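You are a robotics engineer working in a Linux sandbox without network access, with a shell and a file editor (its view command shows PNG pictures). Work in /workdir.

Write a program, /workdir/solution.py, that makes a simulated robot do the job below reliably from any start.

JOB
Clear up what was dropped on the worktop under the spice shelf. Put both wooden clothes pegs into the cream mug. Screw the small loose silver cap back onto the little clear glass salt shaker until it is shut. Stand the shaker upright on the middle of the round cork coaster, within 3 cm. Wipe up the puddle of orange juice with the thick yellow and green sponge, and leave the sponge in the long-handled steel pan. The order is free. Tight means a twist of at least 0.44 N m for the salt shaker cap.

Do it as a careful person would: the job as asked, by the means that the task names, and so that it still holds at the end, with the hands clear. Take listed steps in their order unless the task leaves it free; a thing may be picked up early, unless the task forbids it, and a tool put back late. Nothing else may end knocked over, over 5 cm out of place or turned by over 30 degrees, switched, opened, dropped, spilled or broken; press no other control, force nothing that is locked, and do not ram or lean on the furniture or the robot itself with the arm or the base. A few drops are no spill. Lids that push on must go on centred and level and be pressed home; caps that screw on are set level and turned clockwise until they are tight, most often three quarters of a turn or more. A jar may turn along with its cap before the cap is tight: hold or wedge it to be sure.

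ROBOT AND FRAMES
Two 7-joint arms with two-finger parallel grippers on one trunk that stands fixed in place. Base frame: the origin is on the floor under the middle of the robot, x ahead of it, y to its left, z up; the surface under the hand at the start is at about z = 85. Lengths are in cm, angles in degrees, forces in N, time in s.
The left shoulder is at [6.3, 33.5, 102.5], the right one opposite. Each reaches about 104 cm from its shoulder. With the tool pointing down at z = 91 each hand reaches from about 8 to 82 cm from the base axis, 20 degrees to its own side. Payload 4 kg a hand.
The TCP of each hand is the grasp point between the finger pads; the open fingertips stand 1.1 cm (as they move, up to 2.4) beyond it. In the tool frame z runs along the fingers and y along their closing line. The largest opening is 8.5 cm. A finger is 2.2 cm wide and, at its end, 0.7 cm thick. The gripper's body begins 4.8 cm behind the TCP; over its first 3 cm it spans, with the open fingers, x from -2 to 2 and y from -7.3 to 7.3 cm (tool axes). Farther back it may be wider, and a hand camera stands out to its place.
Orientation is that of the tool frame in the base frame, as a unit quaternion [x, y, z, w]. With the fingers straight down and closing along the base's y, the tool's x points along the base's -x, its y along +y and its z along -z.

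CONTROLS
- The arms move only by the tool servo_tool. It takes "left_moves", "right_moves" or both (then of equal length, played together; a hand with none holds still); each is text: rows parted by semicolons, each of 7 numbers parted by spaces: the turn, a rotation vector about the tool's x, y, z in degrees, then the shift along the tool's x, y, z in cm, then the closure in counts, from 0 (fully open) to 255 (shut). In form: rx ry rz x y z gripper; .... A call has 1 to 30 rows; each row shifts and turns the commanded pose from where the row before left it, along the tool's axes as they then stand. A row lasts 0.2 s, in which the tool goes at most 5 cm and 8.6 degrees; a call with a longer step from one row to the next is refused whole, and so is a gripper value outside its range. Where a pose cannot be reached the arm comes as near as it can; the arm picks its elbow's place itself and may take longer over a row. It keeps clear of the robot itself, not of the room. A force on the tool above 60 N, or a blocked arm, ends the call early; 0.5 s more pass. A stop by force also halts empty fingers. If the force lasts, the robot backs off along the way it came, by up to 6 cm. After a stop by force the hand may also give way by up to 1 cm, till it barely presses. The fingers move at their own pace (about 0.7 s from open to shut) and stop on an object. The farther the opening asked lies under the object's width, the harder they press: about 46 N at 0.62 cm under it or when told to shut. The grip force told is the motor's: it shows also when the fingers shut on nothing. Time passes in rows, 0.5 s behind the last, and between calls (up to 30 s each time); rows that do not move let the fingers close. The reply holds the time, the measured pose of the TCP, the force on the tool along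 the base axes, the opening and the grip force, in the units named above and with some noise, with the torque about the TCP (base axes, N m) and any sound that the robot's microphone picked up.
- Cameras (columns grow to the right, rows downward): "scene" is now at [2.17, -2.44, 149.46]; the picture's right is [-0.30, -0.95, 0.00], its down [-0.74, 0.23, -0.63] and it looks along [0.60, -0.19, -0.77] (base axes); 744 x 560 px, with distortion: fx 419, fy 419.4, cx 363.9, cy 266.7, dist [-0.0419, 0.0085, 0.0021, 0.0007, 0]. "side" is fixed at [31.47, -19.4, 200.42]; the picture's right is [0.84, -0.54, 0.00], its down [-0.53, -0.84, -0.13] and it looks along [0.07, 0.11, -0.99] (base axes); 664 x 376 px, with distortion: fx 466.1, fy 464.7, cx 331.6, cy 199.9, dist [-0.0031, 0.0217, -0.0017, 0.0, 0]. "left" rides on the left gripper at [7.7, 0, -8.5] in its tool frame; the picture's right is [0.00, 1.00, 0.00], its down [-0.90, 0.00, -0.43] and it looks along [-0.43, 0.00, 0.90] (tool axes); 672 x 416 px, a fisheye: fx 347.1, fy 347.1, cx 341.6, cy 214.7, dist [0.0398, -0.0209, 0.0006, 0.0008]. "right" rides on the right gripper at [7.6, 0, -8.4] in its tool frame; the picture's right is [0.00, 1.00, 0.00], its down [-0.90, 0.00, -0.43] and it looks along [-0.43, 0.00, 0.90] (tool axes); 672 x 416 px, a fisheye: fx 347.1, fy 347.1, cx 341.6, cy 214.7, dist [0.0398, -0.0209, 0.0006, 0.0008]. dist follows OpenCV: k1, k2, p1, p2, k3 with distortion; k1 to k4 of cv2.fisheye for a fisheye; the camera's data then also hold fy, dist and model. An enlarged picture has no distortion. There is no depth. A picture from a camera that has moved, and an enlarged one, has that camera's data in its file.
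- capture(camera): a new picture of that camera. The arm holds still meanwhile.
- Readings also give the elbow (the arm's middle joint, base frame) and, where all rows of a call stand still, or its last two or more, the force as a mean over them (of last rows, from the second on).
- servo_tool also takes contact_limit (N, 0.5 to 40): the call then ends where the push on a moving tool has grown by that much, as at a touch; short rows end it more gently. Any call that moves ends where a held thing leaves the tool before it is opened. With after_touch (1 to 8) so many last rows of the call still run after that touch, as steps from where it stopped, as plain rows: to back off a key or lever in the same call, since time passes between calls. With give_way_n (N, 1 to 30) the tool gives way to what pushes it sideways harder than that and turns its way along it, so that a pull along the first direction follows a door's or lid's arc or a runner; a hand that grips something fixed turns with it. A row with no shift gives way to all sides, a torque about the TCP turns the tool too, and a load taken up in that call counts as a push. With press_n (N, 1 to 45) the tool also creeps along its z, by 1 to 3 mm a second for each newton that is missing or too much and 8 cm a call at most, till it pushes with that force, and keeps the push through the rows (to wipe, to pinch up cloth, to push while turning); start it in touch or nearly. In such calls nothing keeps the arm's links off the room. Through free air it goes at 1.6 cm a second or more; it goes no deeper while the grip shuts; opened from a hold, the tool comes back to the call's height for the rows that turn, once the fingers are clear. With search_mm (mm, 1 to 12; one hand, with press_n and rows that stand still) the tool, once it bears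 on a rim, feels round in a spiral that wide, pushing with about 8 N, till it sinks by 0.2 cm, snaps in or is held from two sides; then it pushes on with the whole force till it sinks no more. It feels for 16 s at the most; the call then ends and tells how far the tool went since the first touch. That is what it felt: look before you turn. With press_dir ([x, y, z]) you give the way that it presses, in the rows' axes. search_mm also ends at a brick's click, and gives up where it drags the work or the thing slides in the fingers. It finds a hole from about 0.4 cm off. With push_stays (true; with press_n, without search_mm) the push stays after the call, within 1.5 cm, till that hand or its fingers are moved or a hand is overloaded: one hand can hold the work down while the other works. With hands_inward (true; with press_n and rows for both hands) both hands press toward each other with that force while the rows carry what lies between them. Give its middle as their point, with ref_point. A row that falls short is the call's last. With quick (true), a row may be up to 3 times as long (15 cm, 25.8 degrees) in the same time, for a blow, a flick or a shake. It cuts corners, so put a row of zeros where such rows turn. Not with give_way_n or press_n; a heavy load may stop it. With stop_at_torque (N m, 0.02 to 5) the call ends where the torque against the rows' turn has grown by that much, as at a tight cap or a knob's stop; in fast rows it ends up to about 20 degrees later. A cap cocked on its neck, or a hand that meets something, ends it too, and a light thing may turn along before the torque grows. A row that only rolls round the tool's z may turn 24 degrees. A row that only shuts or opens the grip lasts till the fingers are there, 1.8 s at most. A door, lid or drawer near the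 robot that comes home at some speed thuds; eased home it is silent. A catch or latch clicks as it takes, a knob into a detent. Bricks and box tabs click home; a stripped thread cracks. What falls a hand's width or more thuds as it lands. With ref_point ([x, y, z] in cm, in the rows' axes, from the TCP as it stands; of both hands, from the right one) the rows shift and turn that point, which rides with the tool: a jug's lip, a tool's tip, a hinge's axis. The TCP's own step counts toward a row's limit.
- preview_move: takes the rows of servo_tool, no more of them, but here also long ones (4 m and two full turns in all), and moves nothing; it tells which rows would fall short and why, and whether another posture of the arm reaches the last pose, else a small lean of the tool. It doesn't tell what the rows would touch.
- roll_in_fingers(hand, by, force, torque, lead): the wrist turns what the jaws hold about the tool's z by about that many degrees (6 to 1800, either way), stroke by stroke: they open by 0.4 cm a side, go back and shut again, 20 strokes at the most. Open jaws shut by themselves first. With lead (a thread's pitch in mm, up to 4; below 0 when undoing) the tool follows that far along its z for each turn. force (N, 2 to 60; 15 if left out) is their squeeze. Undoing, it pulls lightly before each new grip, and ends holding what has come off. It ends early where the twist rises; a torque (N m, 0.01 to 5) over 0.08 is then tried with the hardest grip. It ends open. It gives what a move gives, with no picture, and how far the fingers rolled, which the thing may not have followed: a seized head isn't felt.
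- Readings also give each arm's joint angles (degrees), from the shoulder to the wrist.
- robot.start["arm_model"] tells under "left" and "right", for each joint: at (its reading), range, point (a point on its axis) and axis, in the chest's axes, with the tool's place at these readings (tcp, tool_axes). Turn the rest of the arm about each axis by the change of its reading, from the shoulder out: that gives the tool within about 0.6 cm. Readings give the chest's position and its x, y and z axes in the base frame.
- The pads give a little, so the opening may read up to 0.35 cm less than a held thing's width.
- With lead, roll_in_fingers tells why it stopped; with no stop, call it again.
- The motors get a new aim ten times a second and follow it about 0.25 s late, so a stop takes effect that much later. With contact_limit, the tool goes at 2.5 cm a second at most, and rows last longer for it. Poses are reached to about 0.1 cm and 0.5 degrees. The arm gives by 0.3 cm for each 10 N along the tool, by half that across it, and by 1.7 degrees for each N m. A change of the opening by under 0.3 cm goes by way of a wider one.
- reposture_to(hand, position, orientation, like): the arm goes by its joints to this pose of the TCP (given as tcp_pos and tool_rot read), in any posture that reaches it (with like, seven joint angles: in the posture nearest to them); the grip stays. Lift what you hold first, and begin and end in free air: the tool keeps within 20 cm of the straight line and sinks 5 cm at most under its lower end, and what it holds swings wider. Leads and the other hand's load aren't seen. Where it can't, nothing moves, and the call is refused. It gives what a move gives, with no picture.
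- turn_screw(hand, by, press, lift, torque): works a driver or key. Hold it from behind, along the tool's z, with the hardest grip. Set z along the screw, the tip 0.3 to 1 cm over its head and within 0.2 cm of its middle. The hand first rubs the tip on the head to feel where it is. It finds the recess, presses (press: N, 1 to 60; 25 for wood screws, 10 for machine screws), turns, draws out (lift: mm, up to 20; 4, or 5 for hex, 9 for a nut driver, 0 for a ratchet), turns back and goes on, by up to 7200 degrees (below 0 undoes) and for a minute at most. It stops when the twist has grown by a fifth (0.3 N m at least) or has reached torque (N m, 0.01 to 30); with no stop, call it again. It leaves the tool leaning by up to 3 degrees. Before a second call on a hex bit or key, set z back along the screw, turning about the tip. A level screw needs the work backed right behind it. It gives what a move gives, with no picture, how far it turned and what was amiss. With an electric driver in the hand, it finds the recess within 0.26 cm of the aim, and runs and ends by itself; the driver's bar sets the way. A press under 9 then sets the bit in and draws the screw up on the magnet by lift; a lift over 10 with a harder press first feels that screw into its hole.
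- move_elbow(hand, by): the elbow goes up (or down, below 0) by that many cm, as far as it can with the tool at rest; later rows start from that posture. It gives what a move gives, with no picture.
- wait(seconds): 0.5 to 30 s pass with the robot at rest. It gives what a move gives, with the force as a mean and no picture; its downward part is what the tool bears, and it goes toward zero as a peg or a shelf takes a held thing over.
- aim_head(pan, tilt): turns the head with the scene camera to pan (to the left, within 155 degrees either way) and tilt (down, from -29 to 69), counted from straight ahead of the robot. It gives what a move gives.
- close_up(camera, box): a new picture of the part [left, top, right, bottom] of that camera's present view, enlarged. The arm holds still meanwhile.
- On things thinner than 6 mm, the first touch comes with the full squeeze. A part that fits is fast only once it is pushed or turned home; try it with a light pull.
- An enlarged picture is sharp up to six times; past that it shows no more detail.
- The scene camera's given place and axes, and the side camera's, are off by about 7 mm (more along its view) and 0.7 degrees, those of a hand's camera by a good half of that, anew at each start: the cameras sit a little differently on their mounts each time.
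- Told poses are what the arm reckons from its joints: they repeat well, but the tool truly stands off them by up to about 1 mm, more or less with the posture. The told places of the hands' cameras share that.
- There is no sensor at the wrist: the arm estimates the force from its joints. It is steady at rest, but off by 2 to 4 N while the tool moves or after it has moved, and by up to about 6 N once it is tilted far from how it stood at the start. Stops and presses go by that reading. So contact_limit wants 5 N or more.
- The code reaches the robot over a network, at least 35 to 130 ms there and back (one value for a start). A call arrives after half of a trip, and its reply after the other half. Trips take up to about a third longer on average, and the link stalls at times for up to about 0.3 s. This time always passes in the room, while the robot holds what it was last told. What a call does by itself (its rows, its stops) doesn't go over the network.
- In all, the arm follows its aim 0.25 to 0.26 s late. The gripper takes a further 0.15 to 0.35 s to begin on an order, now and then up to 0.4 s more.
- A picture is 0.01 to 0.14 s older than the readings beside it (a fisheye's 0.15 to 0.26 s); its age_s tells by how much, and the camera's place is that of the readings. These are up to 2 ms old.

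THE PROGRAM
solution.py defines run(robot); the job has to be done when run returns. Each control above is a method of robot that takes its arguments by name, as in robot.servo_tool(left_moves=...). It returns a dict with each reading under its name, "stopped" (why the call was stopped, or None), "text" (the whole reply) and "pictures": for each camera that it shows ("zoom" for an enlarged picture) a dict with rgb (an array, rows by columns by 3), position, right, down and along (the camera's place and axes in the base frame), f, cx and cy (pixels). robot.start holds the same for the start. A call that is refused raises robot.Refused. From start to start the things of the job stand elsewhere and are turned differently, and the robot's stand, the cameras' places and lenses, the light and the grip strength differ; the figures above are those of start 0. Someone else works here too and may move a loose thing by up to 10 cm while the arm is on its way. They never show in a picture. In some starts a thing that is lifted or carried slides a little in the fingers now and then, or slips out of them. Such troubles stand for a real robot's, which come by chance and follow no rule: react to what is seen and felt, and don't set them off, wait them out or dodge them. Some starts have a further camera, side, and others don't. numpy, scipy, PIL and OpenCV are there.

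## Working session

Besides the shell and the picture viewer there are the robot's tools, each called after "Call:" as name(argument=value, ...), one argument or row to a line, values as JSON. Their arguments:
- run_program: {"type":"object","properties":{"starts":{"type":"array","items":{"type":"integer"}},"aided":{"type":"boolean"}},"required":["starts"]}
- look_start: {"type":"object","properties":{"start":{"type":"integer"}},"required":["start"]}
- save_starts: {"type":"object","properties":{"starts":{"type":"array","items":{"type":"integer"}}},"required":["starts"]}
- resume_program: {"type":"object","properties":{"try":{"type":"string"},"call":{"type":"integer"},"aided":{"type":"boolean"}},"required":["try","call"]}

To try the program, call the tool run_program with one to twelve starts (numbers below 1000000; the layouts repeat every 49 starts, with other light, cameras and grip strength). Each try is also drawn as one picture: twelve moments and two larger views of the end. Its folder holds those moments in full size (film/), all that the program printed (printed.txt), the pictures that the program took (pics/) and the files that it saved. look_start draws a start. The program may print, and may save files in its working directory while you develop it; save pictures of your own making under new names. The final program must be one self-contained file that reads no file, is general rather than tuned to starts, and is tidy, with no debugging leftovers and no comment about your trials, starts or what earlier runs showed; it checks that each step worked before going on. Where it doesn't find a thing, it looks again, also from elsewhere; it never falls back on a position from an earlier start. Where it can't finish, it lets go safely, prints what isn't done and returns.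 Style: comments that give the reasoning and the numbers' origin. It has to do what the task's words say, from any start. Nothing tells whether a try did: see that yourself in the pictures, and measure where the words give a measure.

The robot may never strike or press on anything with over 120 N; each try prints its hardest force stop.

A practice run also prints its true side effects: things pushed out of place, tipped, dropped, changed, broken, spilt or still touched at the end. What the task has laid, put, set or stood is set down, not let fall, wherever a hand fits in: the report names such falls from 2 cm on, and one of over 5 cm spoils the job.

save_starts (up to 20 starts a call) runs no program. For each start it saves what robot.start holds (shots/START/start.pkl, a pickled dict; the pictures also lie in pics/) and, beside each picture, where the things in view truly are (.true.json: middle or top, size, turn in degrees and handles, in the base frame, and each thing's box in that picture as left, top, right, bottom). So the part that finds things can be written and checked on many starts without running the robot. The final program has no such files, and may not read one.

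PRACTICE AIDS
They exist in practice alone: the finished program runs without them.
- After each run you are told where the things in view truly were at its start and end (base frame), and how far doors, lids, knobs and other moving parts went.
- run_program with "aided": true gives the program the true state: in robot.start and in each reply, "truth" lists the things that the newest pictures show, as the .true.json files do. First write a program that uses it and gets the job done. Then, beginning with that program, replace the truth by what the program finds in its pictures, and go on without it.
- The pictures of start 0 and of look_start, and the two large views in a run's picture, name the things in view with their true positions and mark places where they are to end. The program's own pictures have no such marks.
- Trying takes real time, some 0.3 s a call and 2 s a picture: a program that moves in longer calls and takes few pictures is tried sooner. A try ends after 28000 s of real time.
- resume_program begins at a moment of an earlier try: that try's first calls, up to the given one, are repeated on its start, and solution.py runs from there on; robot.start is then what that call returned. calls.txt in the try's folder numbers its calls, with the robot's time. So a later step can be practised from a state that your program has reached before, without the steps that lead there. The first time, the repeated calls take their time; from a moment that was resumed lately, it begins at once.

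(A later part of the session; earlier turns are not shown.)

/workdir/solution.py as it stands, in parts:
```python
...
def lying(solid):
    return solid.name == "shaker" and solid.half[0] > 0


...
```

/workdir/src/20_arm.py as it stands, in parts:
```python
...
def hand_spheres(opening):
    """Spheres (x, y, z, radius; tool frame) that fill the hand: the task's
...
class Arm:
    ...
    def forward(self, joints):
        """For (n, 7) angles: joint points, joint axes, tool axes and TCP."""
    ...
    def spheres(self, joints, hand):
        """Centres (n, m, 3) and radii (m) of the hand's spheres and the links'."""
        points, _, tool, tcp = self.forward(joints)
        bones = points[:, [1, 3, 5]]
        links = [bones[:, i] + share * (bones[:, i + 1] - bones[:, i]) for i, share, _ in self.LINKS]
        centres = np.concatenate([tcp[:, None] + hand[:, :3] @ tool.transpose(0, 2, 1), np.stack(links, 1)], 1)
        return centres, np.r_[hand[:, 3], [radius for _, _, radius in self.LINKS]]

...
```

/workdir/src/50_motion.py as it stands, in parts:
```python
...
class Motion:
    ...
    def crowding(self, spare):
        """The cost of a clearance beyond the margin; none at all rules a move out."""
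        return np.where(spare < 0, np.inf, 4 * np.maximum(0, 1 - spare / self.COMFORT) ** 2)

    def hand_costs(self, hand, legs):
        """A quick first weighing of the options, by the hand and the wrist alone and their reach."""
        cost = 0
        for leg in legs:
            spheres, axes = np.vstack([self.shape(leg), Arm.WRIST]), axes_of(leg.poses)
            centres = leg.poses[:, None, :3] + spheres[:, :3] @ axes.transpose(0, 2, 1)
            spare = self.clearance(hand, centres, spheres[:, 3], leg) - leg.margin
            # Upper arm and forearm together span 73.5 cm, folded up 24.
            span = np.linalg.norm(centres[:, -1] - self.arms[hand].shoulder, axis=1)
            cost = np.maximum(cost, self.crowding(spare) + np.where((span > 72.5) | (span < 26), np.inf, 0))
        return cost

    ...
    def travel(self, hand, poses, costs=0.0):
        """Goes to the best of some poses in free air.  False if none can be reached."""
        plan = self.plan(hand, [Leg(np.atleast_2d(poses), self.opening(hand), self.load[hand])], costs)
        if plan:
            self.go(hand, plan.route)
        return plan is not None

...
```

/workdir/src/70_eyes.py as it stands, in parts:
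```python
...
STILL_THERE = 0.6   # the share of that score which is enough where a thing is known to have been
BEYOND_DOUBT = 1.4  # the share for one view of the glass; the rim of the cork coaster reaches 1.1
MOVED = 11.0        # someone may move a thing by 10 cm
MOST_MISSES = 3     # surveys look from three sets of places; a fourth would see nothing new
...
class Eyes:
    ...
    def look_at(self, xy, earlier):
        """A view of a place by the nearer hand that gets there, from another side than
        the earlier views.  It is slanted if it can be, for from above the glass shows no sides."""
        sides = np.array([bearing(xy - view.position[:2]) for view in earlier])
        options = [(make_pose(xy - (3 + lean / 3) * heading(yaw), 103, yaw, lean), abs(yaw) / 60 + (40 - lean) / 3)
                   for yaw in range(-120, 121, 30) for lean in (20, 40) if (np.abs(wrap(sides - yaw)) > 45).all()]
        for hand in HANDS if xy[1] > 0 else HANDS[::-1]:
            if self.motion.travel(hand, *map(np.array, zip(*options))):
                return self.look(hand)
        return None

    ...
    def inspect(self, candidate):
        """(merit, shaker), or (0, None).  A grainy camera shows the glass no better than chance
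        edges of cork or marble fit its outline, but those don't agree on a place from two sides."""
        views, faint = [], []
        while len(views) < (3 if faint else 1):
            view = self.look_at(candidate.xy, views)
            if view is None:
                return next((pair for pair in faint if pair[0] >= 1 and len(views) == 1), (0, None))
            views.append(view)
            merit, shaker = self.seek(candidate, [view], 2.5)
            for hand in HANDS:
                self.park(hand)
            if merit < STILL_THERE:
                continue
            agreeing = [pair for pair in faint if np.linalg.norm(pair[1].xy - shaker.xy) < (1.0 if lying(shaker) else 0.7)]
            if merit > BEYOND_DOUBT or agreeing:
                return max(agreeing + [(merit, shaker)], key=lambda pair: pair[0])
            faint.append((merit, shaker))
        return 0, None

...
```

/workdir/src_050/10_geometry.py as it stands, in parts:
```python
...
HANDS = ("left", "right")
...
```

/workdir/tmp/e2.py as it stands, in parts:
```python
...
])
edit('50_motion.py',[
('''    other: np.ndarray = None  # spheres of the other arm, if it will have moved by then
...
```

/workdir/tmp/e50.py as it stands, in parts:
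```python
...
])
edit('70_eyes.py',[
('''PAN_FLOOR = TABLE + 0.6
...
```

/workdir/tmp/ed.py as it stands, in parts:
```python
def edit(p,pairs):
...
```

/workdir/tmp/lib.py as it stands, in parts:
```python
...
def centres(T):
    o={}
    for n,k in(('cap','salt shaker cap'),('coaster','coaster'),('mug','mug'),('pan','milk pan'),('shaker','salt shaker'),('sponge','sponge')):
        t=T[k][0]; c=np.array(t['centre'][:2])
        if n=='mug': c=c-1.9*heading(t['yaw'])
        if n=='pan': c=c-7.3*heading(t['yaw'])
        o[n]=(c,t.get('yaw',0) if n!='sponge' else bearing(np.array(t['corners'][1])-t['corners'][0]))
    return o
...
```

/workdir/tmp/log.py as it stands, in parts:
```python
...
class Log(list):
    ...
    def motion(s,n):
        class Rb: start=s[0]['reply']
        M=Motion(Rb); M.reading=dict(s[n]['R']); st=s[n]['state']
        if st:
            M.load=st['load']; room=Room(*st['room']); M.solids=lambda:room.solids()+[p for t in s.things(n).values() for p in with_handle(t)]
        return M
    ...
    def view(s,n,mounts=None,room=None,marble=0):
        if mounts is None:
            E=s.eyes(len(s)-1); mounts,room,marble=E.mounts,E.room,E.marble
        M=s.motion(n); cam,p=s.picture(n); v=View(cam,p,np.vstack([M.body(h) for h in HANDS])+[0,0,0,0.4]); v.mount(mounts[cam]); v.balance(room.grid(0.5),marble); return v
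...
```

```bash
cd /workdir; cat src/85_job.py
```

```text
# ---------------------------------------------------------------------------
# The job
# ---------------------------------------------------------------------------

MUG_FLOOR = TABLE + 0.7
TIGHT = 0.44                     # N m, from the task
SEATED = TABLE + 7.05 + CAP_GRIP  # the TCP's height when the cap has sunk 0.75 cm over the neck, onto its thread
OFF_CAP = 6.0                    # an opening at which no finger brushes the cap and turns it back
TILT = 10                        # degrees, which dips the cap's edge 0.3 cm


def hooking(xy, yaw, side, offset, height, tilt=0.0, twist=0.0):
    """The pose that holds the middle of the cap's opening at a height, off the shaker's
    axis towards one finger's side, and with the edge on that side dipped."""
    across = side * heading(yaw + 90)
    return placed(np.r_[0, 0, 0, -tilt * across, yaw + twist], [0, 0, CAP_GRIP], np.r_[xy + offset * across, height])


class Job:
    ATTEMPTS = 5  # for each step

    def __init__(self, robot):
        self.motion = Motion(robot)
        self.eyes = Eyes(self.motion)
        self.hands = Hands(self.motion, self.eyes)
        self.failures = Counter()  # by step
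        self.pegs_in_mug = 0
        self.turned, self.tight = 0.0, False  # the cap

    # -- the pegs ----------------------------------------------------------

    def into_mug(self, hold):
        """Ways to lower a peg into the mug: as upright and as deep as the hand allows."""
        mug, load = self.eyes.thing("mug"), hold.load[:, :3]
        middle, tip = load.mean(0), load[np.argmax(np.linalg.norm(load, axis=1))]
        # The lean that would hang the peg straight down; its sign tells the camera's side.
        upright = -bearing([tip[2] - middle[2], tip[0] - middle[0]])
        rows = []
        for yaw, tilt in itertools.product(TURNS, (0, 15, 30, 45)):
            pose = make_pose(mug.xy, 0, yaw, upright - np.sign(upright) * tilt)
            axes = axes_of(pose)
            for aside, fall in itertools.product((0, -0.8, 0.8), (1.0, 1.8, 3.0, 4.4)):
                place = np.r_[mug.xy + aside * heading(yaw) - (axes @ middle)[:2], MUG_FLOOR + fall + 0.5 - (axes @ tip)[2]]
                rows.append((np.r_[place, pose[3:]], mug.top + 1.8 - MUG_FLOOR - fall, 2 * fall + tilt / 30 + abs(aside) / 2))
        poses, rises, costs = options(rows)
        hovers = poses + np.outer(rises, np.r_[UP, 0, 0, 0])
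        return poses, hovers, poses + np.outer(0.7 * rises, np.r_[UP, 0, 0, 0]), costs

    def put_peg_away(self, name):
        """A peg that can't be taken by its end where it lies is first brought into the open."""
        self.eyes.thing("mug")
        take = partial(self.hands.pick, name, self.hands.onward(self.into_mug, ()))
        try:
            hand = take()
        except NoWay:
            places = self.eyes.free_places(self.eyes.things[name])
            if not places:
                raise
            self.hands.move(name, places[0], SKEW_GRIP)
            hand = take()
        # The second peg may come to rest on the first, a little higher up.
        self.hands.drop(hand, self.into_mug, (), "mug", 3.5)
        self.pegs_in_mug += 1

    # -- the juice and the sponge ------------------------------------------

    def into_pan(self, hold):
        """Ways to lay the sponge in the pan: as low as the open fingers' knuckles clear its rim.
        Far under the shelf the hand must lean more over the rim than it can inside the pan."""
        pan, middle, rows = self.eyes.thing("pan"), hold.load[:, :3].mean(0), []
        for gap, ahead, tip in itertools.product((0.4, 0.9, 1.4, 1.9), (0, 1), (0, 12)):
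            for pose in hold.level(pan.xy, PAN_FLOOR + gap, TURNS):
                way = heading(bearing(pose[3:5]))
                hover = placed(pose + np.r_[0, 0, 0, tip * way, 0], middle, np.r_[pan.xy + ahead * way, pan.top + 3.1 + tip / 12])
                rows.append((shifted(pose, *ahead * way), hover, shifted(hover, z=-1.5), 4 * gap + ahead + tip / 6))
        return options(rows)

    def plan_wipe(self, hand, hold, after=None, earlier=None):
        """A round of two strokes over the wet places, with the sponge's broad side
        ahead.  The sponge's middle goes past the juice's edge where there is room."""
        rounds, costs = [], []
        for turn, (past, cost) in itertools.product(TURNS, ((1.5, 0), (0, 2), (-1.5, 4))):
            frame = np.array([heading(hold.solid.yaw + turn), heading(hold.solid.yaw + turn + 90)])
            spread = self.eyes.juice @ frame.T
            centre, half = (spread.max(0) + spread.min(0)) / 2, np.ptp(spread, axis=0) / 2
            lane, stroke = np.clip(half[0] - 2.5, 0.5, 3.5), max(half[1] + past, 2.0)
            corners = (centre + [(-lane, -stroke), (-lane, stroke), (lane, stroke), (lane, -stroke)]) @ frame
            rounds.append([hold.level(xy, TABLE, np.array([turn]))[0] for xy in corners])
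            costs.append(cost)
        rounds = np.array(rounds).transpose(1, 0, 2)
        above = shifted(rounds[0], z=4.0)
        legs = [Leg(poses, hold.width, hold.load, ("worktop",), ("sponge",), 0.6) for poses in (above, *rounds, rounds[0], above)]
        return self.motion.plan(hand, legs, np.array(costs, float), after, earlier)

    def wipe(self, hand):
        """Wipes until the pictures show the place dry, and then it is dry."""
        hold = self.hands.holds[hand]
        for _ in range(5):
            plan = self.plan_wipe(hand, hold)
            if plan is None:
                raise Trouble("there is no way to wipe the juice")
            plan = self.hands.approach(plan, lambda earlier: self.plan_wipe(hand, hold, earlier=earlier), None)
            push = self.hands.bear_down(hand, plan.poses[1])
            for _ in range(3):
                self.hands.rub(hand, plan.poses[2:-1], push, 1.5)
            self.hands.carry(hand, plan.poses[-1], 1.5)
            self.look_for_juice(hand)
            if not len(self.eyes.juice):
                return
        raise Trouble("the juice is still there after wiping")

    def look_for_juice(self, hand):
        """Takes the sponge aside until the head or the hand's camera sees all of the wiped place."""
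        hold, puddle = self.hands.holds[hand], self.eyes.puddle
        here = self.motion.pose(hand)
        poses = [hold.level(puddle + distance * heading(here[5] + angle), TABLE + 6, np.array([here[5] - hold.pose[5]]))[0]
                 for distance in (10, 13) for angle in (180, 135, -135, 90, -90)]
        self.motion.travel(hand, poses, np.tile([0, 1, 1, 3, 3], 2))
        self.hands.keep_hold(hand)
        scene = self.eyes.look("scene")
        self.eyes.find_juice([self.eyes.look(hand), self.eyes.zoom(scene, np.r_[puddle, TABLE], 16)])

    def wipe_up(self):
        def onward(plan, hold):
            wiping = self.plan_wipe(plan.hand, hold, plan) if len(self.eyes.juice) else replace(plan, cost=0)
            return wiping.cost + self.hands.onward(self.into_pan, ())(wiping, hold) if wiping else np.inf

        if self.eyes.puddle is None:
            raise Trouble("the juice has not been found")
        self.eyes.thing("pan")
        hand = self.hands.pick("sponge", onward)
        if len(self.eyes.juice):
            self.wipe(hand)
        hold = self.hands.holds[hand]
        plan = self.hands.drop(hand, self.into_pan, (), "pan", 2.0)
        sponge = replace(hold.solid, yaw=hold.solid.yaw + plan.poses[1][5] - hold.pose[5])
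        self.eyes.things["sponge"] = sponge.at(self.eyes.things["pan"].xy, PAN_FLOOR)

    # -- the shaker --------------------------------------------------------

    def plan_holder(self, hand, xy, costs, other=None, earlier=None):
        """The hand that holds the shaker comes almost level, with the pads' tips past
        its axis, which keeps that hand's camera out of the upper hand's way."""
        poses = np.array([placed(make_pose(xy, 0, yaw, lean), [0, 0, 1.0], np.r_[xy, TABLE + height])
                          for yaw in TURNS for lean, height in ((75, 3.3), (80, 3.7))])
        legs = [Leg(shifted(backed(poses, 6.0), z=1.0), 7.0, None, (), ("cap",), other=other),
                Leg(poses, 7.0, None, ("shaker",), ("cap",), other=other)]
        return self.motion.plan(hand, legs, costs, earlier=earlier)

    def plan_turner(self, hand, xy, load, holder=None, after=None, earlier=None):
        """The upper hand waits over the shaker, tilts the cap both ways on its neck,
        makes a stroke and leaves, all beside the holding arm's spheres."""
        strokes = np.repeat([90, 60, 40], len(TURNS))
        middles = np.array([make_pose(xy, SEATED, yaw) for yaw in np.tile(TURNS, 3)])
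        half = np.outer(strokes / 2, [0, 0, 0, 0, 0, 1])
        wait = Leg(shifted(middles, z=4.5), 3.6, load, ("worktop",), ("cap",))
        tilts = [np.array([hooking(xy, pose[5], side, -0.45, SHAPES["shaker"].top, TILT) for pose in middles]) for side in (1, -1)]
        work = [(poses, 3.6) for poses in tilts] + [(poses, OFF_CAP) for poses in (middles + half, middles - half, wait.poses)]
        legs = [wait, replace(wait, other=holder, margin=1.0)]
        legs += [Leg(poses, opening, None, ("shaker",), ("cap",), other=holder) for poses, opening in work]
        return self.motion.plan(hand, legs, (90 - strokes) / 20, after, earlier)

    def plan_capping(self, hand, xy, load, after=None, earlier=None):
        """The plans of the upper hand and of the holder, or None twice."""
        holder, costs = other_hand(hand), np.tile([0.0, 0.5], len(TURNS))
        for _ in range(8):
            holding = self.plan_holder(holder, xy, costs, NO_LOAD)
            if holding is None:
                break
            plan = self.plan_turner(hand, xy, load, self.motion.body(holder, holding.joints, 3.7), after, earlier)
            if plan:
                return replace(plan, cost=plan.cost + holding.cost), holding
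            costs[holding.option] = np.inf
        return None, None

    def make_room_for_capping(self):
        """Returns the hands that could turn the cap.  Under the shelf or between other
        things two hands can't work; the shaker is then first stood somewhere better, as it is if it lies."""
        things, shaker = self.eyes.things, self.eyes.thing("shaker")
        try:
            for xy in [shaker.xy] + self.eyes.free_places(shaker):
                things["shaker"] = (SHUT if lying(shaker) else shaker).at(xy, shaker.bottom)
                plans = [plan for plan, _ in (self.plan_capping(hand, xy, NO_LOAD) for hand in HANDS) if plan]
                if plans:
                    break
            else:
                raise NoWay("there is no room to work on the shaker with both hands")
        finally:
            things["shaker"] = shaker
        if xy is not shaker.xy or lying(shaker):
            self.hands.move("shaker", xy)
        return [plan.hand for plan in sorted(plans, key=lambda plan: plan.cost)]

    def close_shaker(self):
        """One hand brings the cap over the shaker, the other takes hold of the glass,
        and the first sets the cap on and turns it."""
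        eyes, hands, motion = self.eyes, self.hands, self.motion

        def onward(plan, hold):
            rest, _ = self.plan_capping(plan.hand, eyes.thing("shaker").xy, hold.load, after=plan)
            return rest.cost if rest else np.inf

        def replan(earlier=None):
            nonlocal holding
            plan, holding = self.plan_capping(hand, eyes.thing("shaker").xy, motion.load[hand], earlier=earlier)
            return plan

        uppers = self.make_room_for_capping()
        hand = uppers[0] if eyes.capped else hands.pick("cap", onward, uppers)
        holder, holding = other_hand(hand), None
        if eyes.capped:
            motion.set_fingers(hand, OFF_CAP)
        plan = replan()
        if plan is None:
            raise Trouble("the hands find no way to the shaker")
        plan = hands.approach(plan, replan, "shaker")
        holding = self.take_hold_of_shaker(holder, holding)
        xy = eyes.things["shaker"].xy
        plan = self.plan_turner(hand, xy, motion.load[hand], earlier=plan)
        if plan is None:
            raise Trouble("the upper hand finds no way past the holding one")
        wait, *_, start, end, _ = plan.poses
        hands.carry(hand, plan.route)
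        if eyes.capped:
            hands.feel_to(hand, np.r_[xy, SEATED, wait[3:]], 0.5)
        else:
            self.seat_cap(hand, xy, wait[5])
        start[:2] = motion.pose(hand)[:2]
        self.tighten(hand, start, start[5] - end[5])
        hands.carry(hand, wait, 1.5)
        motion.set_fingers(holder, 7.0)
        hands.carry(holder, holding.poses[0], 1.5)
        eyes.park(holder)

    def take_hold_of_shaker(self, hand, intended):
        """Grips the glass from the side, if possible in the intended way, and notes
        where it then stands: the fingers push it onto their middle plane."""
        motion, eyes = self.motion, self.eyes
        costs = 2 * np.abs(wrap(np.repeat(TURNS, 2) - intended.poses[1][5]) / 15) ** 2

        def replan(_=None):
            return self.plan_holder(hand, eyes.things["shaker"].xy, costs, earlier=intended)

        plan = replan()
        if plan is None:
            raise Trouble("the holding hand finds no way to the shaker")
        motion.set_fingers(hand, 7.0)
        plan = self.hands.approach(plan, replan, "shaker")
        self.hands.feel_to(hand, plan.poses[1], 0.5)
        low, high = GRIPS["shaker"].held
        if not low < motion.set_fingers(hand, 0) < high:
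            raise Trouble("the shaker is not between the fingers")
        shaker, (position, axes) = eyes.things["shaker"], motion.tool(hand)
        shaker.xy = shaker.xy + axes[:2, 1] * ((position[:2] - shaker.xy) @ axes[:2, 1])
        return plan

    def seat_cap(self, hand, xy, yaw):
        """The cap has 0.3 mm of play on the neck, less than can be seen.  So it is put on
        as one does it blind: tilted, with its low edge beside the neck, drawn across until
        that edge catches, and levelled with a wiggle."""
        motion, hands = self.motion, self.hands
        # The lip's height as this grip feels it, with the cap set down well off the middle.
        hands.carry(hand, hooking(xy, yaw, 1, 0.6, SHAPES["shaker"].top + 0.6), 1.0)
        motion.servo(hand, np.zeros((12, 6)), press_n=5)
        lip = max(motion.pose(hand)[2] - CAP_GRIP, SHAPES["shaker"].top - 0.15)
        # One try catches the neck from 0.25 cm off; the later ones start further aside.
        for aside, side in itertools.product((0, 0.25, -0.25, 0.5, -0.5), (1, -1)):
            at = partial(hooking, xy + aside * heading(yaw), yaw, side)
            marks = [at(0.55, lip + 0.1, TILT), at(-0.45, lip + 0.1, TILT), at(-0.45, lip + 0.1, 0, 8),
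                     at(-0.3, lip + 0.1, 0, -8), at(-0.15, lip + 0.1, 0, 8)]
            hands.carry(hand, [shifted(motion.pose(hand), z=0.8), at(0.55, lip + 0.8, TILT), marks[0]], 0.4)
            motion.trace(hand, np.vstack([np.linspace(a, b, rows + 1)[1:] for a, b, rows
                                          in zip(marks, marks[1:], (10, 12, 4, 4))]), press_n=4.5)
            hands.keep_hold(hand)
            # On the lip it sinks by nothing, and into the neck's mouth by 0.3.
            if motion.pose(hand)[2] < lip + CAP_GRIP - 0.17 and self.start_thread(hand):
                hands.forget(hand)
                self.eyes.capped, self.eyes.things["shaker"].top = True, SHUT.top
                return
        hands.carry(hand, shifted(motion.pose(hand), z=4.0), 0.5)
        raise Trouble("the cap does not go onto the neck")

    def start_thread(self, hand):
        """Pushes the cap down and turns it a little; whether it then withstands a light pull.  Its
        height would not tell, for it may have slid in the fingers.  A loose cap comes up by a
        centimetre; a fast one lifts the shaker and the holding hand along with it."""
        def gap():
            return self.motion.pose(hand)[2] - self.motion.pose(other_hand(hand))[2]

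        self.push_cap(hand)
        self.motion.servo(hand, [[0, 0, 4, 0, 0, 0]] * 7, press_n=10)
        before = gap()
        self.motion.servo(hand, np.zeros((4, 6)), press_n=7, press_dir=[0, 0, -1])
        if gap() > before + 0.35:
            return False
        self.motion.servo(hand, np.zeros((4, 6)), press_n=3)
        return True

    def push_cap(self, hand):
        """It takes up to 24 N to get the cap from the neck's mouth onto the thread."""
        for force, rows in ((12, 8), (26, 8), (5, 4)):
            self.motion.servo(hand, np.zeros((rows, 6)), press_n=force)

    def turn_cap(self, hand, start, angle, limit):
        """Grips the cap anew and turns it clockwise; whether the twist grew to the limit."""
        motion, (low, high) = self.motion, GRIPS["cap"].held
        motion.set_fingers(hand, OFF_CAP)
        self.hands.carry(hand, start)
        width = motion.set_fingers(hand, 0)
        if 2.7 < width <= low:  # the bare neck is 3.1 wide
            self.eyes.capped, self.turned = False, 0.0
        if not low < width < high:
            raise Trouble("the cap is not between the fingers")
        count = int(np.ceil(angle / 4))
        stopped = motion.servo(hand, [[0, 0, angle / count, 0, 0, 0]] * count, stop_at_torque=limit)
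        self.turned += start[5] - motion.pose(hand)[5]
        if stopped and "torque grew" not in stopped:
            raise Trouble(f"the {hand} hand was stopped: {stopped}")
        return bool(stopped)

    def tighten(self, hand, start, stroke):
        """Turns stroke by stroke until the twist rises, then up to one and a half times
        what the task asks.  Weak fingers slip before that; they must then show, from a
        fresh grip, that the cap holds the twist asked for."""
        turn = partial(self.turn_cap, hand, start)
        for _ in range(int(640 / stroke)):  # the thread has about three quarters of a turn
            if not turn(stroke, 0.9 * TIGHT):
                continue
            if self.turned < 150:  # too early: the cap has wedged above its thread
                self.push_cap(hand)
            elif turn(28, 1.5 * TIGHT) or turn(28, 1.1 * TIGHT):
                self.tight = True
                self.motion.set_fingers(hand, OFF_CAP)
                return
        self.push_cap(hand)
        raise Trouble("the cap turns without getting tight")

    def stand_shaker(self):
        def ways(hold):
            coaster = self.eyes.thing("coaster")
            return Hands.standing(coaster.xy, coaster.top, hold)

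        self.eyes.thing("coaster")
        hand = self.hands.pick("shaker", self.hands.onward(ways, FLAT))
        shaker = self.hands.holds[hand].solid
        self.hands.drop(hand, ways, FLAT, "coaster", LIFT)
        coaster = self.eyes.things["coaster"]
        self.eyes.things["shaker"] = shaker.at(coaster.xy, coaster.top)

    # -- the whole ---------------------------------------------------------

    def open_steps(self):
        """What is still to do, as {words: action}.  Small things go first, to make room."""
        things, steps = self.eyes.things, {}
        pegs = [name for name in things if kind_of(name) == "peg"]
        for name in pegs or ["peg"] * (self.pegs_in_mug < 2):
            steps[f"put the {name} into the mug"] = partial(self.put_peg_away, name)
        if self.eyes.puddle is None or len(self.eyes.juice) or not self.eyes.sponge_in_pan():
            steps["wipe up the juice and leave the sponge in the pan"] = self.wipe_up
        shaker, coaster = things.get("shaker"), things.get("coaster")
        capping = "screw the cap onto the shaker"
        if not self.tight:
            steps[capping] = self.close_shaker
        standing = shaker and coaster and not lying(shaker) and np.linalg.norm(shaker.xy - coaster.xy) < 2
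        if not standing and (self.tight or self.failures[capping] >= self.ATTEMPTS):
            steps["stand the shaker on the coaster"] = self.stand_shaker
        return steps

    def clear_hands(self):
        """Takes empty hands away, the upper one first, and then puts back what the others hold."""
        hands = self.hands
        empty = sorted(set(HANDS) - set(hands.holds), key=lambda hand: -self.motion.pose(hand)[2])
        for hand in empty:
            hands.back_off(hand)
        for hand in list(hands.holds):
            self.eyes.park(other_hand(hand))
            hands.put_back(hand)

    def withdraw(self):
        """Whatever has gone wrong, the hands end up empty and clear of the things."""
        for hand in sorted(HANDS, key=lambda hand: hand in self.hands.holds):
            actions = [self.hands.lower] * (hand in self.hands.holds) + [self.hands.back_off, self.eyes.park]
            for action in actions:
                try:
                    action(hand)
                except Trouble as trouble:
                    print(f"Trouble: {trouble}.")

    def look_over(self):
        """Surveys the worktop, and again from elsewhere while a thing is missing that an arm could knock over."""
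        self.clear_hands()
        self.eyes.survey()
        while any(0 < self.eyes.misses[name] < MOST_MISSES for name in ("mug", "pan", "shaker", *TALL)):
            self.eyes.survey()

    def run(self):
        """Works the steps off, the one that has failed least first, until a fresh
        survey shows nothing left to do.  Returns what is not done."""
        failures, surveyed, disturbed = self.failures, False, True
        while failures["look"] < self.ATTEMPTS:
            step = "look"
            try:
                if disturbed:
                    self.look_over()
                    surveyed, disturbed = True, False
                steps = self.open_steps()
                left = [step for step in steps if failures[step] < self.ATTEMPTS]
                if not left and surveyed:
                    break
                if not left:
                    disturbed = True
                    continue
                step = min(left, key=lambda step: failures[step])
                print(f"{self.motion.reading['t']:.0f} s: {step}.")
                steps[step]()
                surveyed = False
                step = "look"
                for hand in HANDS:
                    self.eyes.park(hand)
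                self.eyes.check()
            except Trouble as trouble:
                print(f"Trouble: {trouble}.")
                failures[step] += 1
                if isinstance(trouble, Lost):  # worth another survey only if something has changed
                    disturbed = not surveyed
                else:
                    disturbed = not isinstance(trouble, NoWay) or bool(self.hands.holds) or failures[step] % 2 == 0
        else:
            self.withdraw()
        return list(self.open_steps())


def run(robot):
    left = Job(robot).run()
    print("Not done: " + "; ".join(left) + "." if left else "All done.")
```

```bash
cd /workdir; cat tmp/lib.py | head -40; sed -n 1,30p tmp/log.py; ls runs/053_start20; ls -d runs/04[0-9]* | wc -l; ls runs/*/log.pkl 2>/dev/null | wc -l
```

```text
import pickle,time,glob,json,sys,os
sys.path.insert(0,'/workdir/tmp')
for f in sorted(glob.glob('/workdir/src/[0-9]*.py')): exec(compile(open(f).read(),f,'exec'))
def start_views(i):
    s=pickle.load(open(f'/workdir/shots/{i}/start.pkl','rb'))
    sp=[]
    for h in HANDS:
        A=Arm(s['arm_model'][h],s['chest position'],s['chest axes'])
        c,r=A.spheres(np.array([s[h+'_joint angles']]),hand_spheres(8.53)); sp.append(np.c_[c[0],r])
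    sp=np.vstack(sp)
    return s,{k:View(k,p,sp) for k,p in s['pictures'].items()}
def show(img,gain=1.5): return np.clip(img*gain,0,255).astype(np.uint8)[::-1,::-1]
def save(f,img): cv2.imwrite(f,np.ascontiguousarray(img[...,::-1]) if img.ndim==3 else img)
def tile(ims,cols):
    ims=[np.dstack([i]*3) if i.ndim==2 else i for i in ims]
    h=max(i.shape[0] for i in ims); w=max(i.shape[1] for i in ims)
    ims=[np.pad(i,((0,h-i.shape[0]+2),(0,w-i.shape[1]+2),(0,0))) for i in ims]
    while len(ims)%cols: ims.append(np.zeros_like(ims[0]))
    return np.vstack([np.hstack(ims[k:k+cols]) for k in range(0,len(ims),cols)])
def load(run):
    D=pickle.load(open(f'/workdir/runs/{run}/data.pkl','rb'))
    for d in D: d['view']=View(d['cam'],d['pic'],d['spheres']+[0,0,0,0.4])
    return D
def true_things(D):
    T={}
    for d in D:
        for t in d['truth']:
            if 'centre' in t:
                L=T.setdefault(t['name'],[])
                if not any(np.linalg.norm(np.array(o['centre'])-t['centre'])<0.3 for o in L): L.append(t)
    return T
def crop(v,P,half,size=200,gain=None):
    u=v.project(np.array(P,float)); w=half*v.sharpness(P); s=size/(2*w)
    M=np.array([[s,0,size/2-s*u[0]],[0,s,size/2-s*u[1]]])
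    im=cv2.warpAffine(v.rgb,M,(size,size),flags=cv2.INTER_CUBIC)
    g=gain or 110/max(im.mean(),10)
    return np.clip(im*min(g,4),0,255).astype(np.uint8)
def visible(v,P):
    return v.sample(np.array(P,float)[None,None])[1][0,0]
def prepared(run):
from lib import *
class Log(list):
    def __init__(s,run):
        s.dir=glob.glob(f'/workdir/runs/{run}*')[0] if not os.path.isdir(f'/workdir/runs/{run}') else f'/workdir/runs/{run}'
        f=open(s.dir+'/log.pkl','rb')
        while True:
            try: s.append(pickle.load(f))
            except EOFError: break
        pics=sorted(p for p in glob.glob(s.dir+'/pics/*.png') if not os.path.basename(p).startswith('000'))
        want=[e for e in s if e['name'] in('capture','close_up') and 'refused' not in e['reply']]
        for e,p in zip(want,pics[-len(want):] if want else []): e['file']=p
        st=s[0]['reply']; s.arms={h:Arm(st['arm_model'][h],st['chest position'],st['chest axes']) for h in HANDS}
        R={}
        for e in s: R={**R,**e['reply']}; e['R']=R
    def motion(s,n):
        class Rb: start=s[0]['reply']
        M=Motion(Rb); M.reading=dict(s[n]['R']); st=s[n]['state']
        if st:
            M.load=st['load']; room=Room(*st['room']); M.solids=lambda:room.solids()+[p for t in s.things(n).values() for p in with_handle(t)]
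        return M
    def things(s,n): return {k:Solid(**v) for k,v in s[n]['state']['things'].items()}
    def picture(s,n):
        e=s[n]; (k,p),=e['reply']['pictures'].items(); return e['args']['camera'],{**p,'rgb':cv2.imread(e['file'])[...,::-1]}
    def eyes(s,n):
        """Eyes as they were at call n (marble reference rebuilt from the first survey)"""
        E=Eyes.__new__(Eyes); st=s[n]['state']; E.room=Room(*st['room']); E.mounts=st['mounts']; E.things=s.things(n); E.capped=False; E.juice=np.zeros((0,2)); E.puddle=None; E.wary=False; E.trust=Counter(list(E.things))
        if not hasattr(s,'marble'):
            s.marble=None; first=next(i for i,e in enumerate(s) if e['state'] and e['state']['mounts'])
            V=[s.view(i,E.mounts,E.room,None) for i in range(first) if 'file' in s[i]][1:]
            s.marble=consensus(V,E.room.grid(0.5),TABLE)
calls.txt
film
film.png
log.pkl
pics
printed.txt
solution.py
26
66
```

```bash
cd /workdir/tmp; export OMP_NUM_THREADS=1; cat > t70.py <<'EOF'
from log import *
res=[]
for f in sorted(glob.glob('/workdir/runs/0[45]*/log.pkl')):
    run=f.split('/')[-2]
    try: L=Log(run)
    except Exception as e: print(run,e); continue
    for h in HANDS:
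        J=np.array([e['R'][h+'_joint angles'] for e in L]); A=L.arms[h]
        c,r=A.spheres(J,hand_spheres(8.5)); n=len(hand_spheres(0))
        d=(np.linalg.norm(c[:,:n]-A.shoulder,axis=2)-r[:n]).min(1)
        tcp=A.forward(J)[3]
        i=np.argmin(d); res.append((round(float(d[i]),1),round(float(np.linalg.norm(tcp[i]-A.shoulder)),1),run,h,i,J[i].round().tolist(),L[i]['stack'][-4:] if L[i].get('stack') else None))
for r in sorted(res)[:14]: print(r)
L=Log('053_start20')
for e in L[-4:]: print(e['name'],e['reply'].get('text','')[:900])
EOF
timeout 200 python3 t70.py
```

```text
(5.4, 10.9, '053_start20', 'right', np.int64(61), [-6.0, -60.0, -33.0, 133.0, 1.0, 74.0, -50.0], ['run', '<module>', '_run_code', '_run_module_as_main'])
(5.7, 11.5, '047_start63', 'left', np.int64(5783), [9.0, -49.0, -24.0, 132.0, -9.0, 76.0, -27.0], ['run', '<module>', '_run_code', '_run_module_as_main'])
(8.7, 15.3, '047_start63', 'right', np.int64(4516), [-0.0, -49.0, 34.0, 131.0, 16.0, 75.0, 26.0], ['run', '<module>', '_run_code', '_run_module_as_main'])
(11.7, 18.5, '047_start61', 'right', np.int64(112), [-3.0, -41.0, -38.0, 128.0, -14.0, 69.0, -28.0], ['run', '<module>', '_run_code', '_run_module_as_main'])
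(12.5, 16.5, '047_start22', 'right', np.int64(53), [11.0, -37.0, -6.0, 134.0, 2.0, 63.0, -17.0], ['run', '<module>', '_run_code', '_run_module_as_main'])
(14.6, 22.6, '053_start77', 'left', np.int64(41), [-19.0, -6.0, 6.0, 130.0, -36.0, 78.0, 130.0], ['run', '<module>', '_run_code', '_run_module_as_main'])
(15.3, 20.7, '047_start61', 'left', np.int64(57), [-0.0, -42.0, -33.0, 130.0, -23.0, 68.0, 6.0], ['run', '<module>', '_run_code', '_run_module_as_main'])
(15.9, 21.3, '044_start18', 'left', np.int64(43), [-9.0, -28.0, -12.0, 132.0, -5.0, 56.0, 1.0], ['run', '<module>', '_run_code', '_run_module_as_main'])
(15.9, 21.4, '046_start26', 'left', np.int64(45), [10.0, -28.0, 8.0, 132.0, 6.0, 56.0, -4.0], ['run', '<module>', '_run_code', '_run_module_as_main'])
(16.2, 21.7, '047_start23', 'left', np.int64(256), [-53.0, 50.0, -146.0, 131.0, -134.0, -98.0, 80.0], ['run', '<module>', '_run_code', '_run_module_as_main'])
(16.5, 21.6, '044_start18', 'right', np.int64(117), [-6.0, -32.0, 25.0, 132.0, 15.0, 59.0, -6.0], ['run', '<module>', '_run_code', '_run_module_as_main'])
(17.1, 22.6, '047_start20', 'left', np.int64(47), [-4.0, -31.0, -25.0, 130.0, -18.0, 60.0, 17.0], ['run', '<module>', '_run_code', '_run_module_as_main'])
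(17.7, 25.4, '053_start20', 'left', np.int64(47), [-25.0, 5.0, 9.0, 119.0, -33.0, 82.0, 137.0], ['run', '<module>', '_run_code', '_run_module_as_main'])
(17.9, 23.8, '047_start28', 'left', np.int64(43), [31.0, -24.0, -7.0, 130.0, -12.0, 55.0, 28.0], ['run', '<module>', '_run_code', '_run_module_as_main'])
close_up 1.74 times; it has an f, cx and cy of its own
close_up 1.47 times; it has an f, cx and cy of its own
servo_tool t: 89.4
left_tcp_pos: [43.05, 42.98, 111.97]
left_tool_rot: [0.996, 0.085, 0.0, 0.003]
left_contact_force: [0.0, -1.5, -0.2]
left_wrist_torque: [0.23, 0.01, 0.08]
left_opening: 8.52
left_gripper_force: 0.1
left_joint angles: [-7.4, 9.4, 10.0, 82.6, -1.9, 88.2, 7.5]
left_elbow: [12.9, 34.4, 144.01]
right_tcp_pos: [15.91, -29.66, 104.91]
right_tool_rot: [0.908, -0.243, 0.329, 0.086]
right_contact_force: [1.4, -2.8, -0.6]
right_wrist_torque: [0.44, 0.16, 0.2]
right_opening: 8.52
right_gripper_force: 0.1
right_joint angles: [-5.7, -60.1, -33.0, 133.4, 0.9, 73.7, -49.6]
right_elbow: [-30.6, -29.99, 123.09]
right hand out of reach, approached as far as the arm can: row 11 (row 11: the arm would meet the robot's body; short by 1.9 cm and 0.0 degrees)
right joints allow a turn about the tool's z of: [0.0, -90.0]
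chest position: [-0.0, -0.0, 102.48]
chest axes: [[1.0, 0.0, 0.0], [0.0, 1.0, 0.0], 
servo_tool t: 90.2
left_tcp_pos: [43.05, 42.98, 111.97]
left_tool_rot: [0.996, 0.085, 0.0, 0.003]
left_contact_force: [0.5, -1.6, -0.2]
left_wrist_torque: [0.21, 0.02, 0.06]
left_opening: 8.52
left_gripper_force: 0.1
left_joint angles: [-7.4, 9.4, 10.0, 82.6, -1.9, 88.2, 7.5]
left_elbow: [12.9, 34.4, 144.01]
right_tcp_pos: [15.92, -29.66, 104.89]
right_tool_rot: [0.909, -0.243, 0.329, 0.085]
right_contact_force: [1.5, -3.0, -0.7]
right_wrist_torque: [0.47, 0.18, 0.16]
right_opening: 8.52
right_gripper_force: 0.1
right_joint angles: [-5.6, -60.1, -32.9, 133.4, 0.9, 73.7, -49.5]
right_elbow: [-30.49, -30.1, 123.17]
right hand out of reach, approached as far as the arm can: row 1 (row 1: the arm would meet the robot's body; short by 1.9 cm and 0.0 degrees)
right joints allow a turn about the tool's z of: [0.0, -90.0]
chest position: [-0.0, -0.0, 102.48]
chest axes: [[1.0, 0.0, 0.0], [0.0, 1.0, 0.0], [
```

```bash
cd /workdir/tmp; cat > e71.py <<'EOF'
from ed import edit
edit('50_motion.py',[
('''            # Upper arm and forearm together span 73.5 cm, folded up 24.
            span = np.linalg.norm(centres[:, -1] - self.arms[hand].shoulder, axis=1)
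            cost = np.maximum(cost, self.crowding(spare) + np.where((span > 72.5) | (span < 26), np.inf, 0))
''','''            # Upper arm and forearm together span 73.5 cm, folded up 24, and the hand must keep off the shoulder.
            span = np.linalg.norm(centres - self.arms[hand].shoulder, axis=2)
            beyond = (span[:, -1] > 72.5) | (span[:, -1] < 26) | (span.min(1) < 14)
            cost = np.maximum(cost, self.crowding(spare) + np.where(beyond, np.inf, 0))
''')])
edit('70_eyes.py',[
('''BEYOND_DOUBT = 1.4  # the share for one view of the glass; the rim of the cork coaster reaches 1.1
''','''GLIMPSE = 0.45      # the share from which a view of the glass counts; bare marble mostly stays below it
BEYOND_DOUBT = 1.4  # the share that such views must add up to; in one, the cork coaster's rim reaches 1.1
'''),
('''        """A view of a place by the nearer hand that gets there, from another side than
        the earlier views.  It is slanted if it can be, for from above the glass shows no sides."""
''','''        """A view of a place from another side than the earlier ones.  It is slanted if it can be, for
        from above the glass shows no sides.  The hands take turns, as one camera may be far grainier."""
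'''),
('''        for hand in HANDS if xy[1] > 0 else HANDS[::-1]:
            if self.motion.travel(hand, *map(np.array, zip(*options))):
''','''        turns = Counter(view.camera for view in earlier)
        for hand in sorted(HANDS if xy[1] > 0 else HANDS[::-1], key=lambda hand: turns[hand]):
            if self.motion.travel(hand, *map(np.array, zip(*options))):
'''),
('''        while len(views) < (3 if faint else 1):
''','''        while len(views) < (3 if faint else 2):
'''),
('''            if merit < STILL_THERE:
                continue
            agreeing = [pair for pair in faint if np.linalg.norm(pair[1].xy - shaker.xy) < (1.0 if lying(shaker) else 0.7)]
            if merit > BEYOND_DOUBT or agreeing:
                return max(agreeing + [(merit, shaker)], key=lambda pair: pair[0])
            faint.append((merit, shaker))
''','''            if merit < GLIMPSE:
                continue
            faint.append((merit, shaker))
            agreeing = [pair for pair in faint if np.linalg.norm(pair[1].xy - shaker.xy) < (1.0 if lying(shaker) else 0.7)]
            if sum(pair[0] for pair in agreeing) > BEYOND_DOUBT:
                return max(agreeing, key=lambda pair: pair[0])
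'''),
])
EOF
python3 e71.py; cd ..; tail -13 solution.py > tmp/survey_tail.py; head -2 tmp/survey_tail.py; ./build.sh dev; cat tmp/survey_tail.py >> solution.py; tail -16 solution.py
```

```text
_LIMIT = 7
_LIMIT = 0
  2404  15254 125236 solution.py
    try: _plain_run(spy)
    except SystemExit: pass
_LIMIT = 7
_LIMIT = 7
_LIMIT = 0
_seek = Eyes.seek
def _logged(self, solid, views, reach):
    merit, found = _seek(self, solid, views, reach)
    import builtins
    if solid.name == "shaker": builtins.print(views[0].camera, views[0].position.round(), round(merit, 2), found and found.xy.round(2))
    return merit, found
Eyes.seek = _logged
def _look_over(self):
    self.clear_hands(); self.eyes.survey(); self.motion.call("wait", seconds=0.5)
    print("misses", dict(self.eyes.misses), {k: v.xy.round(1).tolist() for k, v in self.eyes.things.items()})
Job.look_over = _look_over
```

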